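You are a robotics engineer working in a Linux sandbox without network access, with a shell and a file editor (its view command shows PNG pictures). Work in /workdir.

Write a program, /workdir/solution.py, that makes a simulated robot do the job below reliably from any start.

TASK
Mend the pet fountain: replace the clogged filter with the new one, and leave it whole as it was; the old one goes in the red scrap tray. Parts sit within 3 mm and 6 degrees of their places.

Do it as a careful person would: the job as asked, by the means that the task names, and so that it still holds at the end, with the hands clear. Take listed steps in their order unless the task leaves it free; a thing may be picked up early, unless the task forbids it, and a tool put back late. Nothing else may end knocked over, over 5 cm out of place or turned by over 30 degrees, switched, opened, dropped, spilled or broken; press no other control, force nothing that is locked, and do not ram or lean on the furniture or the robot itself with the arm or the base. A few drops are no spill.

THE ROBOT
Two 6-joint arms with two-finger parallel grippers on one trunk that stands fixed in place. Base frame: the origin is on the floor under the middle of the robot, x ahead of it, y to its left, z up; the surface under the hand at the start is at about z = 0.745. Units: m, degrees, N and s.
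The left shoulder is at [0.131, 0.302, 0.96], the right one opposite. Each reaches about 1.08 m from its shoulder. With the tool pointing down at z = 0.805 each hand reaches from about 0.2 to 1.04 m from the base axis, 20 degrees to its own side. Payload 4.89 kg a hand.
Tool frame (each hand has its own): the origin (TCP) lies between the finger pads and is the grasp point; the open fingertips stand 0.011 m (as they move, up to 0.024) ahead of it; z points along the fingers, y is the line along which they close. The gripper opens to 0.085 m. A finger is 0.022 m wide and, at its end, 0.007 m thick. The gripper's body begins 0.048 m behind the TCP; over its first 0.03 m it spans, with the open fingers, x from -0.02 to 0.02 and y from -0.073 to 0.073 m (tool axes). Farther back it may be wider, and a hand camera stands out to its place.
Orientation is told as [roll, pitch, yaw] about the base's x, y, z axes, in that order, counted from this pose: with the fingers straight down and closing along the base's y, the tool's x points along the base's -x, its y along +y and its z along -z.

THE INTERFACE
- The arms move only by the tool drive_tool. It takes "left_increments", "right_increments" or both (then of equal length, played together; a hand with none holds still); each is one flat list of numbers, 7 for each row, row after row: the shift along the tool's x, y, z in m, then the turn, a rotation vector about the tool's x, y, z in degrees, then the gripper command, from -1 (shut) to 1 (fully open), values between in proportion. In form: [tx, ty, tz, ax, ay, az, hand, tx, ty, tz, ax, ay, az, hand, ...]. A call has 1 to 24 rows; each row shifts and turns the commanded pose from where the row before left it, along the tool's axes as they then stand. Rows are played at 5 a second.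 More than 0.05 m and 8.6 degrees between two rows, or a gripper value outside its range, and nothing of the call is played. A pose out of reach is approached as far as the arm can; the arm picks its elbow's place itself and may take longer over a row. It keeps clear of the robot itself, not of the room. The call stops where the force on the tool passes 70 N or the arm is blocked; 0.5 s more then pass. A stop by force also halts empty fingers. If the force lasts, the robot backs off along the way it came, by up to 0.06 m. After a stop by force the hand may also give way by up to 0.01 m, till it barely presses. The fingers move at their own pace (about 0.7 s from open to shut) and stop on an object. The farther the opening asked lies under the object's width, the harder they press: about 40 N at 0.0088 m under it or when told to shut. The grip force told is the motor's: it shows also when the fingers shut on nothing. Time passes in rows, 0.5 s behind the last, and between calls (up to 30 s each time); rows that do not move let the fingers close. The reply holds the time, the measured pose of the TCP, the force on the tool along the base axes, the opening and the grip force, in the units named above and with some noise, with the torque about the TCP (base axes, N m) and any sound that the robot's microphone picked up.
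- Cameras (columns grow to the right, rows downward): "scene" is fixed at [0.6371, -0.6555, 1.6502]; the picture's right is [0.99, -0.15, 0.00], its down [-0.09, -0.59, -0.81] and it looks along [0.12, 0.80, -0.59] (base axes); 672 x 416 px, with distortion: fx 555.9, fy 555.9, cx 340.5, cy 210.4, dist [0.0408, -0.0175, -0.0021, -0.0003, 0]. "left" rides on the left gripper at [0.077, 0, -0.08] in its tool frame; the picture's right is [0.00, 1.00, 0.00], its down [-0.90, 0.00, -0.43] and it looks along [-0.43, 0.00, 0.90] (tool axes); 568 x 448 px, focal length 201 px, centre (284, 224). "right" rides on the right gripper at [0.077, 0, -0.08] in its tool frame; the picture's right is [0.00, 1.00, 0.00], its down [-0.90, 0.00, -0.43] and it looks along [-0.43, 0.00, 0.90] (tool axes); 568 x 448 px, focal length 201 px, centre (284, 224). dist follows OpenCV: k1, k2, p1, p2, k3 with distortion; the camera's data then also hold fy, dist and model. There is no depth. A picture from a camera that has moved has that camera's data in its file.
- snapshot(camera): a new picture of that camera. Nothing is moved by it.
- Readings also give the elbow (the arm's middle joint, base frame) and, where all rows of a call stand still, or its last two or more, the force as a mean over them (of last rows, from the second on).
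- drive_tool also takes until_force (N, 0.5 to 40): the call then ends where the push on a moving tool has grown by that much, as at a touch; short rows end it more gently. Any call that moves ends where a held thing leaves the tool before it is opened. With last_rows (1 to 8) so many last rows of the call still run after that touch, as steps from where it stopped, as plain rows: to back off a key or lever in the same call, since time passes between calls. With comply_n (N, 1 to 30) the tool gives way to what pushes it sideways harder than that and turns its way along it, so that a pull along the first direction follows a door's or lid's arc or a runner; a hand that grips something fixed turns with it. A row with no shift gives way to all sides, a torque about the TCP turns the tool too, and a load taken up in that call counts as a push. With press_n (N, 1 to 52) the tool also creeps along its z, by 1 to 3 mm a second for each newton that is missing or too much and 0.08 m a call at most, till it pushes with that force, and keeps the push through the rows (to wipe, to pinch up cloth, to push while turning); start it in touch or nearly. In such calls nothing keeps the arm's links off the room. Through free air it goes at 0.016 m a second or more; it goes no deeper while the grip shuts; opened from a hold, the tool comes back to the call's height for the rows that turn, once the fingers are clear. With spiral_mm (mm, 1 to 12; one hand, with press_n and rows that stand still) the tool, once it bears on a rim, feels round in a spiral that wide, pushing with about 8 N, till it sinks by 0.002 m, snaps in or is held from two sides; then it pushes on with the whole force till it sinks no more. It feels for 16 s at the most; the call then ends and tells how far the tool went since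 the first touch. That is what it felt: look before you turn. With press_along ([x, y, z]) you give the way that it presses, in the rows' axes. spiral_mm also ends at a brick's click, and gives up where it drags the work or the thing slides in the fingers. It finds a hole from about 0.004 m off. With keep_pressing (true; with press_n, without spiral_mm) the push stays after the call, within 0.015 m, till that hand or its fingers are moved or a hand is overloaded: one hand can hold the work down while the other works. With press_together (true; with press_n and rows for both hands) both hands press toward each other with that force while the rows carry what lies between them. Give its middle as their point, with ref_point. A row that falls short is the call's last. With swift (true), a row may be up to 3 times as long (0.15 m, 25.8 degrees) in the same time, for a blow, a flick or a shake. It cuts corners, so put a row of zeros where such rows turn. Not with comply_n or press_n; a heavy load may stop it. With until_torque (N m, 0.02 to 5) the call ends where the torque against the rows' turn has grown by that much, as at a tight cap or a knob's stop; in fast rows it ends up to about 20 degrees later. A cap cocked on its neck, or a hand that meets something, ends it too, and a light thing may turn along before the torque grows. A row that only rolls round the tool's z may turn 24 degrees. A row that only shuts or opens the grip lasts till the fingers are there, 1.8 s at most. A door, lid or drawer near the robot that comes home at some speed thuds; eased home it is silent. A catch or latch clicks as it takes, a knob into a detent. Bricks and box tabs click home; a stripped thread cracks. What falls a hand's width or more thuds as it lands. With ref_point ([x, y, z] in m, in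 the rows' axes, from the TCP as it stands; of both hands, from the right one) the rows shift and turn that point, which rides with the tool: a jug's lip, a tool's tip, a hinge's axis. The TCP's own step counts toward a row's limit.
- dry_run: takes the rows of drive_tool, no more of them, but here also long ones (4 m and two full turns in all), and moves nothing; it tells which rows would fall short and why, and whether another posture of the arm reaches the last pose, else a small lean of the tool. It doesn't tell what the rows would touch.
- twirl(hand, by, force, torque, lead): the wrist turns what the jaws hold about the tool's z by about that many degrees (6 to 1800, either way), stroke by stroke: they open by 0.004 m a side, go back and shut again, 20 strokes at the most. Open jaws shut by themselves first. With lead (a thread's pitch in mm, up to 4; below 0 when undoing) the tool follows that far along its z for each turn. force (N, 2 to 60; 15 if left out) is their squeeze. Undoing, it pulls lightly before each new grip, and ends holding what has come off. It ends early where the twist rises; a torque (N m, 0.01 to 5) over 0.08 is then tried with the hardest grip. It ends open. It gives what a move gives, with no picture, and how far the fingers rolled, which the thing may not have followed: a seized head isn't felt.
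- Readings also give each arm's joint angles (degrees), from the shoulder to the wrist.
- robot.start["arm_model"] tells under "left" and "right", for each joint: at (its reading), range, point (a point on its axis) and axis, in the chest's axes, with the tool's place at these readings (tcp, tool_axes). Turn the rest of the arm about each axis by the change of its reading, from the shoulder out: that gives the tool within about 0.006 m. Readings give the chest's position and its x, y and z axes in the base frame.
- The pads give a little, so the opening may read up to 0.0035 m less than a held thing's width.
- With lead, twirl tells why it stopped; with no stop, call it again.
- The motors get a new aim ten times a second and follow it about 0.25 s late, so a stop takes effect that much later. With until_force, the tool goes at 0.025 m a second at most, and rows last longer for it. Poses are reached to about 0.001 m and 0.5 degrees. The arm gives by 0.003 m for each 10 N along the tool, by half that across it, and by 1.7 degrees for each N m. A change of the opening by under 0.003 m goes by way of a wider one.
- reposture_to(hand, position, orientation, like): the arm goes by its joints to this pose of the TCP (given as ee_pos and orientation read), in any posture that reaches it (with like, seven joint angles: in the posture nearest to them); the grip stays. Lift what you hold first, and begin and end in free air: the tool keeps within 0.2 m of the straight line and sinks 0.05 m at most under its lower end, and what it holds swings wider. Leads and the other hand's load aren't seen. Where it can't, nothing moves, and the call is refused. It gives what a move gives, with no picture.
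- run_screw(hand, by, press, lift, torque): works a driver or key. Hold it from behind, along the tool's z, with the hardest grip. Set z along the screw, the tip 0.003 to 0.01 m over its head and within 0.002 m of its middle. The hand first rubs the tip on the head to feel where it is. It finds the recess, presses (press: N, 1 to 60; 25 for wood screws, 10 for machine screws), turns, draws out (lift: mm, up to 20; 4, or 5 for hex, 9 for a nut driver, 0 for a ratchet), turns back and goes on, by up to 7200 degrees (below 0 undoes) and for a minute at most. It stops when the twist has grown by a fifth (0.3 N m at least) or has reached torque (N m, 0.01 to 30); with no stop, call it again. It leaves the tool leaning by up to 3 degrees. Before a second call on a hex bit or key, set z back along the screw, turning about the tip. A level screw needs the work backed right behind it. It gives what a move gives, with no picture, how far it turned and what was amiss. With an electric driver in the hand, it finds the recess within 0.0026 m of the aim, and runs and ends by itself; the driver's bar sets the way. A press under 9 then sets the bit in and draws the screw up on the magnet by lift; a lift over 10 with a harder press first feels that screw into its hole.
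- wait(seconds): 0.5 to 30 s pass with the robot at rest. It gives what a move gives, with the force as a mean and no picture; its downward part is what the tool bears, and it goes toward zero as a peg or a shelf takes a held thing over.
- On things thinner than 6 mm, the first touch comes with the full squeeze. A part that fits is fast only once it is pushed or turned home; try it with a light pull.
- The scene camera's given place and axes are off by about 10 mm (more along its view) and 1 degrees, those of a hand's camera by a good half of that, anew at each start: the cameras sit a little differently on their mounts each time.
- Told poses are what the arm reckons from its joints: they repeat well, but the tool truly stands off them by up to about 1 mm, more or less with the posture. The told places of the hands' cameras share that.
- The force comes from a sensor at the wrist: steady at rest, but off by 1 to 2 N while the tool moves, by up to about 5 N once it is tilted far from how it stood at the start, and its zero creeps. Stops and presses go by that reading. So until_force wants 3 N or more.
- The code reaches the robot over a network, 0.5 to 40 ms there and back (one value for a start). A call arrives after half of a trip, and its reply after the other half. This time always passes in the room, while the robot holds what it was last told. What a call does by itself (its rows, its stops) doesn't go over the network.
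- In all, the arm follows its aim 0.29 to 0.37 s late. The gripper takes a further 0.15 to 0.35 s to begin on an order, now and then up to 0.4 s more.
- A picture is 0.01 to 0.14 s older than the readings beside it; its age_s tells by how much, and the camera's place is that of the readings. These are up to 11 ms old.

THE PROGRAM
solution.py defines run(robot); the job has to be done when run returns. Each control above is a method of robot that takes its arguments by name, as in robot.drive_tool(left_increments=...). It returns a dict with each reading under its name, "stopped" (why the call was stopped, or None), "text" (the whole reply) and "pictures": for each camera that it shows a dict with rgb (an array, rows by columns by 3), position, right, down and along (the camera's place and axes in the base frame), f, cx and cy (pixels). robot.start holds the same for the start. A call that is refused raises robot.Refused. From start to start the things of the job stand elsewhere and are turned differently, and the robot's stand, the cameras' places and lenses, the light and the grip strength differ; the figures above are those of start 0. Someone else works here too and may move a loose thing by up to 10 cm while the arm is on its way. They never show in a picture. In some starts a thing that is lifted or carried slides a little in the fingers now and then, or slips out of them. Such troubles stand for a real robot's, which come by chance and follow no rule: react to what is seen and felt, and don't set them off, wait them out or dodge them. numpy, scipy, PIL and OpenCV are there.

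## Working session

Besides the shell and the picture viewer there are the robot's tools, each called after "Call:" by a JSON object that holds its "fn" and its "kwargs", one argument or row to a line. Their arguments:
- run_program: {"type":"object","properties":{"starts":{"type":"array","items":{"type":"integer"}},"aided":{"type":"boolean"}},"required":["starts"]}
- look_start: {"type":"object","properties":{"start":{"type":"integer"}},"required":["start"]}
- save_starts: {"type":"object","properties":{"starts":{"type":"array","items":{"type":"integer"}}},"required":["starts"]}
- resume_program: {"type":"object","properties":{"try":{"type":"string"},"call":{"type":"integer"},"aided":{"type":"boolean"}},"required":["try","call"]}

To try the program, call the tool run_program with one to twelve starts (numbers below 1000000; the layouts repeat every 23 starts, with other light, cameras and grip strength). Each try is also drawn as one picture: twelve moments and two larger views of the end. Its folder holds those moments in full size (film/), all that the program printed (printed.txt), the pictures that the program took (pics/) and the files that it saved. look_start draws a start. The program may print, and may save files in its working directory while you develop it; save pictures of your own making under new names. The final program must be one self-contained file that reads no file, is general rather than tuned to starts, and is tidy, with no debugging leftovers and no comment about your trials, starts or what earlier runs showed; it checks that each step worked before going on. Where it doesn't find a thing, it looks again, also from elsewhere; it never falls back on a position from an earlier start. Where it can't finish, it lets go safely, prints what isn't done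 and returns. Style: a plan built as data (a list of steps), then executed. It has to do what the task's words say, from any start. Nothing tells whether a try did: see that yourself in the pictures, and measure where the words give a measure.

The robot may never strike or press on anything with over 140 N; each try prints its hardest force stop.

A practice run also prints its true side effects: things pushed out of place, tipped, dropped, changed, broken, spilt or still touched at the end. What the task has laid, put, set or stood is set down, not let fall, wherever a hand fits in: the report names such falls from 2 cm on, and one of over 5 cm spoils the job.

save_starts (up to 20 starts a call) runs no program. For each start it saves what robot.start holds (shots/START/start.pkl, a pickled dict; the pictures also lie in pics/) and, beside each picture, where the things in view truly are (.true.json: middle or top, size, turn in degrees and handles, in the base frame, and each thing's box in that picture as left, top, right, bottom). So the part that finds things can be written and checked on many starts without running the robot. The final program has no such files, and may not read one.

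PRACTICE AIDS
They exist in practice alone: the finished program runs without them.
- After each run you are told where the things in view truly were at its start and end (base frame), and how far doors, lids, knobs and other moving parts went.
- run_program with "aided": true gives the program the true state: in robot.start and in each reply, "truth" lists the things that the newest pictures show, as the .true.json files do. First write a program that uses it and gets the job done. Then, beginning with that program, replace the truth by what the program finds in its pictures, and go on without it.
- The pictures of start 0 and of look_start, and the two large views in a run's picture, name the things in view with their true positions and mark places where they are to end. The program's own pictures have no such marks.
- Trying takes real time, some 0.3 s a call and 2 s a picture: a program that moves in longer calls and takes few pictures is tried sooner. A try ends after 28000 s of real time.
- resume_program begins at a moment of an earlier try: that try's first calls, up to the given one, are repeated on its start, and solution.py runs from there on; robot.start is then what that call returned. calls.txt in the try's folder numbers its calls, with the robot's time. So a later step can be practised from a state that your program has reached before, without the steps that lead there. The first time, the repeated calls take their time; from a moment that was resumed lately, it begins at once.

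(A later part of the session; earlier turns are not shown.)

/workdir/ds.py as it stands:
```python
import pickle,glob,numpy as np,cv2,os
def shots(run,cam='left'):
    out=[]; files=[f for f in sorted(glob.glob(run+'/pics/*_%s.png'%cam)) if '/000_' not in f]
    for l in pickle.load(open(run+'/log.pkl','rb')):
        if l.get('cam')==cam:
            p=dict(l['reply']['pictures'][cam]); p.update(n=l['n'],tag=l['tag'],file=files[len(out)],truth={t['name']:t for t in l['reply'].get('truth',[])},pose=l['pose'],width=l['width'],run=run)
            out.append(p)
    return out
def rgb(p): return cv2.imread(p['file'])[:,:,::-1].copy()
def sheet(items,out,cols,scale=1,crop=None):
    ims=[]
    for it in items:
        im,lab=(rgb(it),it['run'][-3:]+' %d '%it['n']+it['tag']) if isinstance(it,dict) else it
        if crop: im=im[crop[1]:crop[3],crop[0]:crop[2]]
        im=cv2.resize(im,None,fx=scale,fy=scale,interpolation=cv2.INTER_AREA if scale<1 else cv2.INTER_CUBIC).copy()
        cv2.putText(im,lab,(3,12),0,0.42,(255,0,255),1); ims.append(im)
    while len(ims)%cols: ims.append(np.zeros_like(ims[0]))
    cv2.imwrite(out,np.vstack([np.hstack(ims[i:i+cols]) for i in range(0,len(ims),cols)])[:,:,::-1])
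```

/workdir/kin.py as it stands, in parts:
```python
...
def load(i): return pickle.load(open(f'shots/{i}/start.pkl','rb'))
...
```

View /workdir/my/m.png

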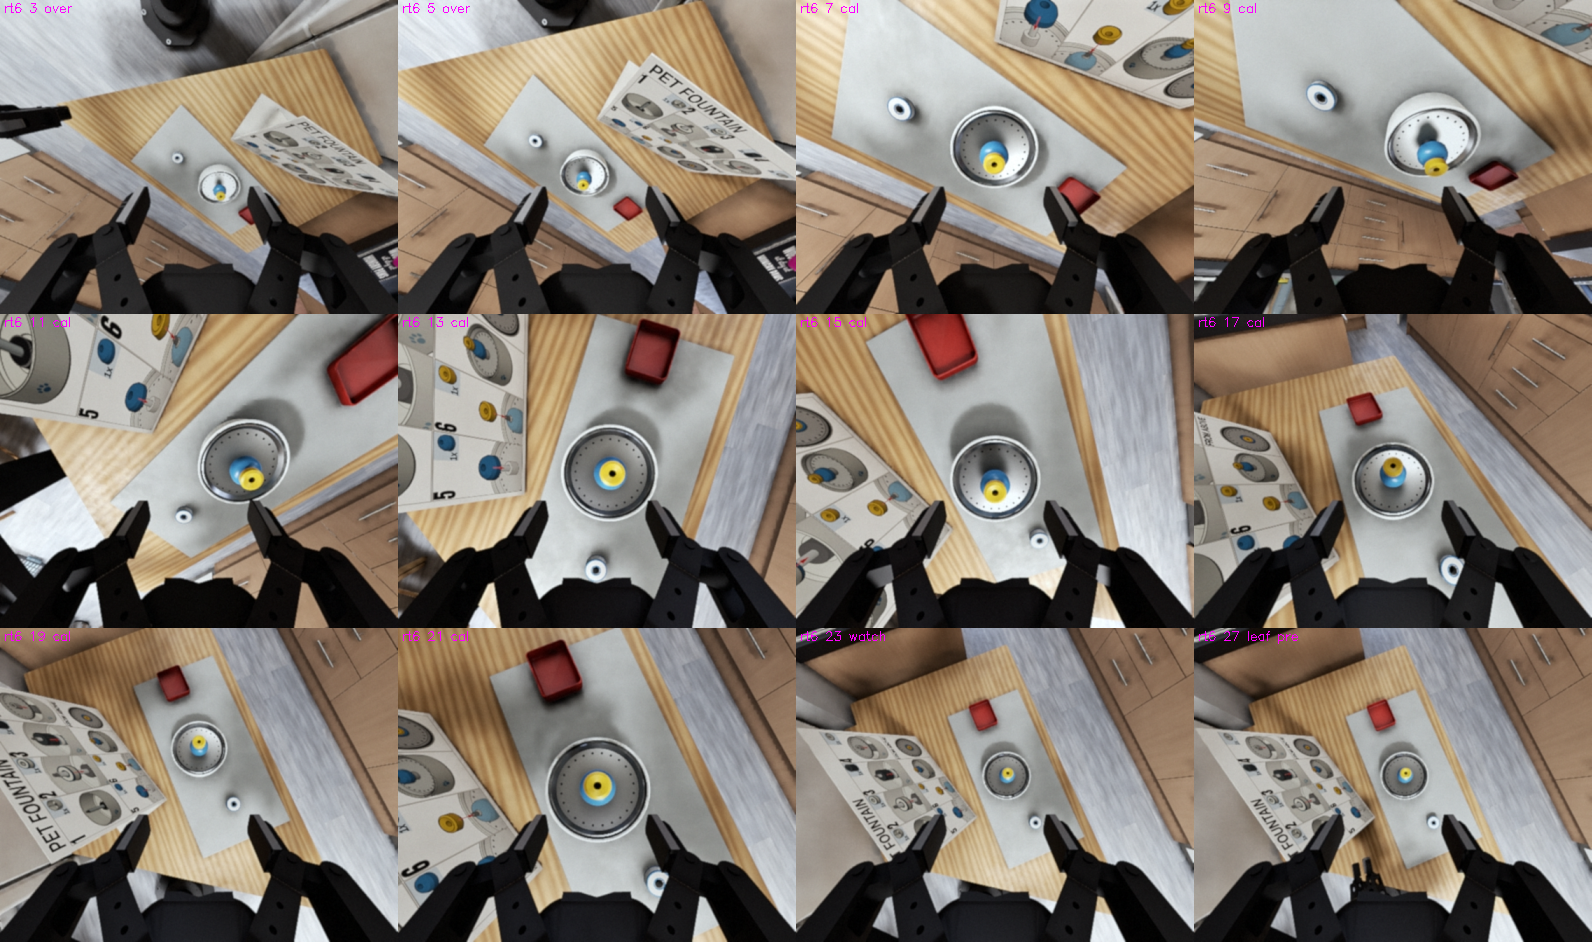

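```bash
cd /workdir && python3 - <<'E'
from ds import *
S=shots('runs/017_start6')
want=['yellow spout pick 0.05','yellow spout gripped','yellow spout parked','blue fountain dome pick 0.05','blue fountain dome lifted','drinking disc pick 0.05','drinking disc lifted','clogged filter pick 0.05','tray near','post','new filter pick 0.05','new filter beside','new filter over post','filter cage pick 0.05','filter cage over post','filter cage fitted','drinking disc beside','blue fountain dome beside','blue fountain dome over post','yellow spout over post']
sheet([next(s for s in S if s['tag']==w) for w in want],'my/m.png',5,1,(124,110,444,410))
E
```

```text
(no output)
```

View /workdir/my/m.png

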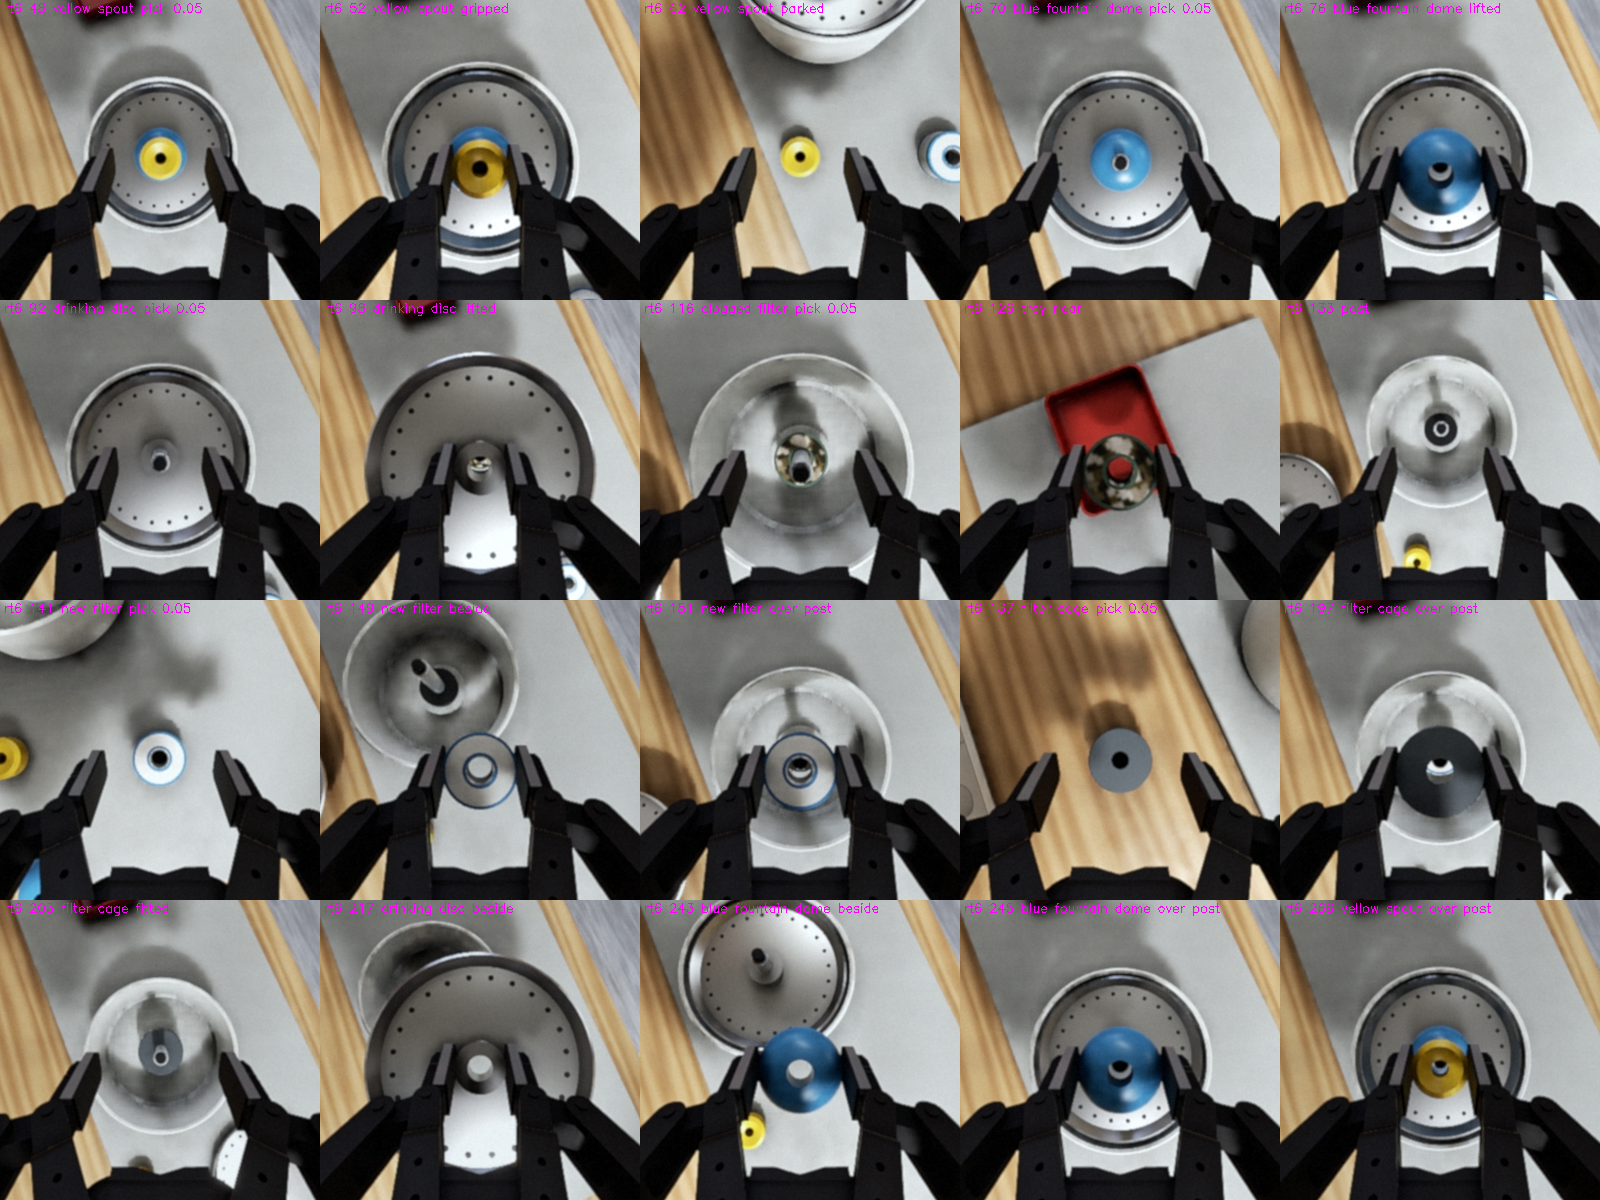

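```bash
cd /workdir && cat > vis0.py <<'E'
import cv2, numpy as np
from scipy.optimize import least_squares
from scipy.spatial.transform import Rotation as Rot
UP=np.array([0.,0.,1.])
def heading(d): return np.array([np.cos(np.radians(d)),np.sin(np.radians(d)),0.])
def spokes(n):
    a=np.arange(n)*2*np.pi/n
    return np.stack([np.cos(a),np.sin(a),0*a],1)
class View:
    def __init__(s,p,rgb,mount=np.zeros(6)):
        s.rgb=rgb.astype(np.float32); s.f=p['f']; s.mid=np.array([p['cx'],p['cy']])-0.5
        s.told=np.array(p['position']),np.array([p['right'],p['down'],p['along']]); s.remount(mount)
    def remount(s,m):
        C,A=s.told; s.eye=C+m[:3]@A; s.axes=Rot.from_rotvec(m[3:6]).as_matrix()@A
    def pixel(s,P):
        q=(P-s.eye)@s.axes.T
        return s.mid+s.f*q[...,:2]/np.maximum(q[...,2:],1e-3)
    def onto(s,uv,z):
        d=np.concatenate([(uv-s.mid)/s.f,np.ones_like(uv[...,:1])],-1)@s.axes
        return s.eye+d*(z-s.eye[2])/d[...,2:]
    def sample(s,img,P):
        uv=s.pixel(P).astype(np.float32)
        return cv2.remap(img,uv[...,0],uv[...,1],cv2.INTER_CUBIC,borderMode=cv2.BORDER_REPLICATE)
    def plan(s,img,c,half,res):
        t=np.arange(-half,half+res/2,res); P=c+np.stack([*np.meshgrid(t,t),np.zeros((len(t),)*2)],-1)
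        return s.sample(img,P),P
def yellow(rgb):
    r,g,b=np.moveaxis(rgb,-1,0); return np.clip(((g-b)/(r+15)-0.36)/0.14,0,1)
E
cat > cal0.py <<'E'
from vis0 import *
import ds,sys,pickle
def calib(run):
    S=[s for s in ds.shots(run) if s['tag']=='cal']; V=[View(s,ds.rgb(s)) for s in S]
    c=np.array(S[0]['truth']['yellow spout']['centre'])*[1,1,0]+0.869*UP
    uv=[]
    for v in V:
        Y,P=v.plan(yellow(v.rgb),c,0.045,0.001)
        k=cv2.GaussianBlur(Y,(0,0),9); p=P.reshape(-1,3)[k.argmax()]
        G,P=v.plan(v.rgb[...,0].copy(),p,0.012,0.00025); G=cv2.GaussianBlur(G,(0,0),10)-cv2.GaussianBlur(G,(0,0),20)
        uv.append(v.pixel(P.reshape(-1,3)[G.argmin()]))
    def res(x,holes=None):
        out=[x[:3]/0.008*0.3,x[3:6]/0.015*0.3]
        for i,v in enumerate(V):
            v.remount(x[:6]); out.append((v.pixel(x[6:9])-uv[i])*(0.3 if holes else 1))
            if holes:
                k,q=holes[i]; a=k*np.pi/12+x[9]
                out.append((v.pixel(x[6:9]+np.stack([x[10]*np.cos(a),x[10]*np.sin(a),0*a-x[11]],1))-q).ravel())
        return np.concatenate(out)
    x=least_squares(res,np.r_[np.zeros(6),c],loss='soft_l1',f_scale=0.5).x; r=res(x)
    print(run,(x[:3]*1e3).round(1),np.degrees(x[3:6]).round(2),x[6:].round(4),np.abs(r[6:]).max().round(2))
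    x=np.r_[x,0,0.06,0.062]
    for it in range(2):
        holes=[]
        for v in V:
            g=np.log(v.rgb.mean(2)+10); D=cv2.GaussianBlur(g,(0,0),2.2)-cv2.GaussianBlur(g,(0,0),0.9)
            K,Q=[],[]
            for k in range(24):
                a=k*np.pi/12+x[9]; p=x[6:9]+[x[10]*np.cos(a),x[10]*np.sin(a),-x[11]]
                G,P=v.plan(D,p,0.004 if it==0 else 0.002,0.0001); i=np.unravel_index(G.argmax(),G.shape)
                if G.max()>0.03 and 0<min(i) and max(i)<len(G)-1: K.append(k); Q.append(v.pixel(P[i]))
            holes.append((np.array(K),np.array(Q)))
        x=least_squares(res,x,args=(holes,),loss='cauchy',f_scale=0.4).x; r=res(x,holes)
    print('              ',(x[:3]*1e3).round(1),np.degrees(x[3:6]).round(2),x[6:].round(4),np.median(np.abs(r)).round(2),[len(h[0]) for h in holes])
    return x
if __name__=='__main__':
    np.set_printoptions(suppress=True,linewidth=200)
    pickle.dump({r:calib(r) for r in sorted(ds.glob.glob('runs/01[07]*'))},open('my/cal.pkl','wb'))
E
python3 cal0.py
```

```text
runs/010_start3 [2.9 0.7 8.1] [-0.21 -0.29  0.05] [0.884  0.2341 0.8668] 0.47
               [3.3 0.6 8.9] [-0.2  -0.15 -0.29] [0.8842 0.2343 0.8663 0.0022 0.0619 0.0588] 0.06 [24, 21, 24, 24, 24, 24, 24, 24]
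runs/010_start8 [-3.4  1.3 -3.4] [-0.01  0.09 -0.15] [0.9201 0.1982 0.8656] 0.26
               [-3.7  1.4 -3.6] [ 0.01  0.06 -0.33] [0.9201 0.1982 0.8659 0.0035 0.0618 0.0588] 0.1 [24, 23, 24, 24, 24, 24, 24, 24]
runs/017_start0 [ 3.6 -4.6 -1. ] [-0.39  0.31  0.53] [0.7429 0.4457 0.8665] 0.55
               [ 3.7 -4.6 -0.4] [-0.44  0.3   0.39] [ 0.743   0.4458  0.8663 -0.0019  0.0624  0.059 ] 0.08 [24, 20, 22, 24, 24, 24, 24, 24]
runs/017_start1 [ -1.2  -2.2 -13.2] [-0.27  0.25  0.59] [0.8843 0.2343 0.8673] 0.45
               [ -1.6  -2.6 -13.6] [-0.21  0.18  0.48] [0.8846 0.2345 0.867  0.0012 0.0621 0.0587] 0.08 [24, 21, 22, 24, 24, 24, 24, 24]
runs/017_start2 [-4.2  1.1 -7.1] [ 0.1  -0.3   0.21] [0.8845 0.2343 0.866 ] 0.71
               [-4.   1.3 -7.2] [ 0.11 -0.17 -0.13] [ 0.8841  0.2343  0.8666 -0.0005  0.0623  0.0593] 0.12 [24, 22, 22, 24, 24, 24, 24, 24]
runs/017_start4 [ 0.5 -0.8 -9.1] [ 0.13 -0.04  0.1 ] [0.8837 0.2343 0.8658] 0.36
               [ 0.4 -0.9 -8.8] [ 0.2  -0.06 -0.06] [ 0.8834  0.2345  0.8663 -0.0018  0.0618  0.0585] 0.07 [24, 22, 22, 24, 24, 24, 24, 24]
runs/017_start5 [ 0.8 -1.8 -9.4] [-0.39 -0.51 -0.03] [0.8833 0.2339 0.866 ] 0.51
               [ 0.8 -1.9 -9. ] [-0.36 -0.5  -0.19] [0.8831 0.234  0.8663 0.0005 0.0621 0.0592] 0.06 [24, 22, 22, 24, 24, 24, 24, 24]
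runs/017_start6 [ 0.2 -0.6 -6.9] [-0.48  0.03  0.14] [0.8837 0.2333 0.8659] 0.23
               [ 0.  -0.1 -6.9] [-0.57  0.02 -0.01] [0.8836 0.2335 0.8663 0.0004 0.062  0.0588] 0.09 [24, 21, 22, 24, 24, 24, 22, 24]
runs/017_start7 [-4.6  2.7 -1.2] [-0.1   0.4   0.44] [0.8838 0.2338 0.8665] 0.41
               [-4.   2.4 -1.3] [-0.04  0.59 -0.02] [ 0.8837  0.2338  0.8669 -0.0044  0.0622  0.0589] 0.07 [24, 21, 22, 24, 24, 24, 24, 24]
runs/017_start9 [ 1.4  5.9 -9. ] [ 0.16 -0.18  0.61] [0.8848 0.233  0.8655] 1.35
               [ 2.1  5.8 -9. ] [0.17 0.01 0.3 ] [ 0.8848  0.233   0.8657 -0.0005  0.0619  0.0587] 0.08 [24, 21, 23, 24, 24, 24, 24, 24]
```

```bash
cd /workdir && cat > prof.py <<'E'
from vis0 import *
import ds,pickle
CAL=pickle.load(open('my/cal.pkl','rb'))
def view(s): return View(s,ds.rgb(s),CAL[s['run']][:6])
if __name__=='__main__':
  items=[]
  for run in ('runs/017_start0','runs/017_start6','runs/010_start3','runs/017_start9'):
    S=ds.shots(run)
    for tag,name,z,k in (('yellow spout pick 0.05','yellow spout',0.017,-1),('yellow spout lifted','yellow spout',0.017,-1),('blue fountain dome pick 0.05','blue fountain dome',0,-1),('drinking disc pick 0.05','drinking disc',0.022,-1),('clogged filter pick 0.05','clogged filter',0.018,0),('tray left','clogged filter',0.018,0),('new filter pick 0.05','new filter',0.018,-1),('new filter lifted','new filter',0.018,0),('post','pet fountain bowl',0.105,-1),('new filter fitted','pet fountain bowl',0.045,0)):
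        s=[s for s in S if s['tag']==tag][k]; t=s['truth'][name]; c=np.array([*t['centre'][:2],t['foot_top_z'][0]+z])
        im,_=view(s).plan(view(s).rgb,c,0.032,0.0004); items.append((np.clip(im,0,255).astype(np.uint8),''))
  ds.sheet(items,'my/m.png',10)
E
python3 prof.py
```

```text
(no output)
```

View /workdir/my/m.png

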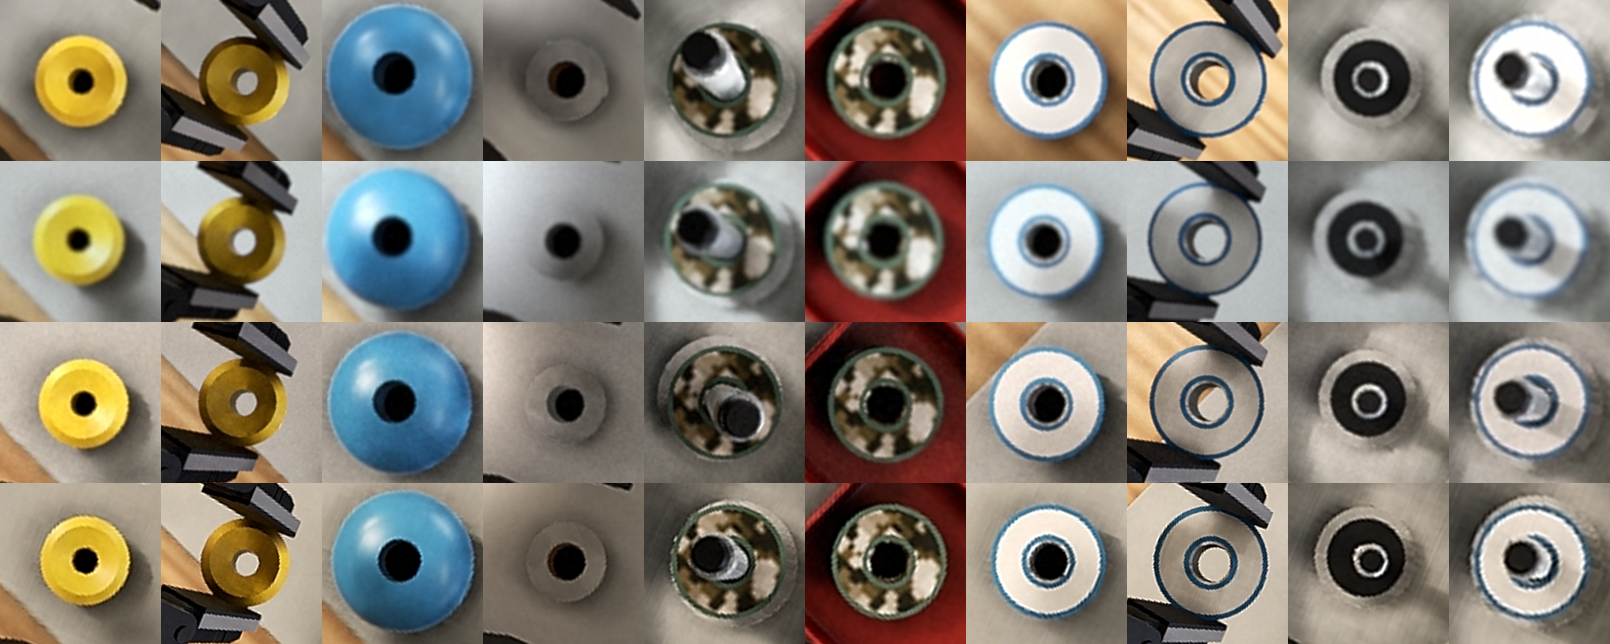

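```bash
cd /workdir && cat > my/mask.py <<'E'
import sys; sys.path.insert(0,'.')
from prof import *
def tip(w): return 0.011+np.sqrt(0.0571**2-(w/2-0.0049)**2)-0.043
def hulls(w):
    h,t=w/2,tip(w); out=[]
    for s in (1,-1):
        for x,pts in ((0.011,[(h,t),(h+0.007,t),(h+0.013,t-0.04),(h,t-0.04)]),(0.0135,[(h+0.004,t-0.03),(h+0.014,t-0.03),(h+0.033,t-0.048),(h+0.033,t-0.06),(0.05,-0.075),(0.02,-0.075)]),(0.0195,[(h+0.001,t-0.04),(h+0.014,t-0.038),(h+0.014,t-0.048),(0.022,-0.075),(0.006,-0.075)])):
            out.append(np.array([(k*x,s*y,z) for y,z in pts for k in (1,-1)]))
    out.append(np.array([(k*0.02,s*0.03,z) for k in (1,-1) for s in (1,-1) for z in (-0.05,-0.08)]+[(0.035,s*0.02,-0.075) for s in (1,-1)]))
    return out
items=[]
for run,tag in (('runs/017_start6','cal'),('runs/017_start1','drinking disc lifted'),('runs/010_start3','blue fountain dome lifted'),('runs/017_start9','new filter pick 0.05')):
    s=[s for s in ds.shots(run) if s['tag']==tag][-1]; v=view(s); im=(255*(ds.rgb(s)/255)**0.6).astype(np.uint8); p,R=s['pose']
    for H in hulls(s['width']): cv2.polylines(im,[cv2.convexHull(v.pixel(p+H@R.T).round().astype(np.int32))],True,(0,255,0),1)
    items.append((im[200:],tag))
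ds.sheet(items,'my/m.png',2,1.2)
for run in ('runs/017_start6','runs/010_start3'):
  for tag in ('post','yellow spout pick 0.05','new filter beside'):
    s=[s for s in ds.shots(run) if s['tag']==tag][-1]; v=view(s); c=CAL[run][6:9]*[1,1,0]+0.817*UP
    r=np.arange(0.078,0.0925,0.001); G=v.sample(v.rgb.mean(2),c+spokes(72)[:,None]*r[None,:,None]); print(tag,np.median(G,0).round(0))
E
python3 my/mask.py
```

```text
post [162. 163. 163. 168. 178. 189. 191. 180. 156. 136. 131. 133. 133. 135.
 133.]
yellow spout pick 0.05 [105.  85.  59.  91. 170. 199. 199. 201. 191. 176. 168. 172. 170. 171.
 171.]
new filter beside [108. 109. 111. 123. 139. 151. 158. 163. 153. 127. 114. 113. 113. 114.
 114.]
post [192. 190. 190. 199. 208. 217. 219. 233. 173. 142. 144. 145. 144. 144.
 144.]
yellow spout pick 0.05 [108.  90.  76. 124. 206. 199. 200. 199. 192. 176. 180. 181. 182. 176.
 179.]
new filter beside [162. 171. 170. 178. 196. 197. 199. 193. 166. 138. 142. 143. 143. 144.
 145.]
```

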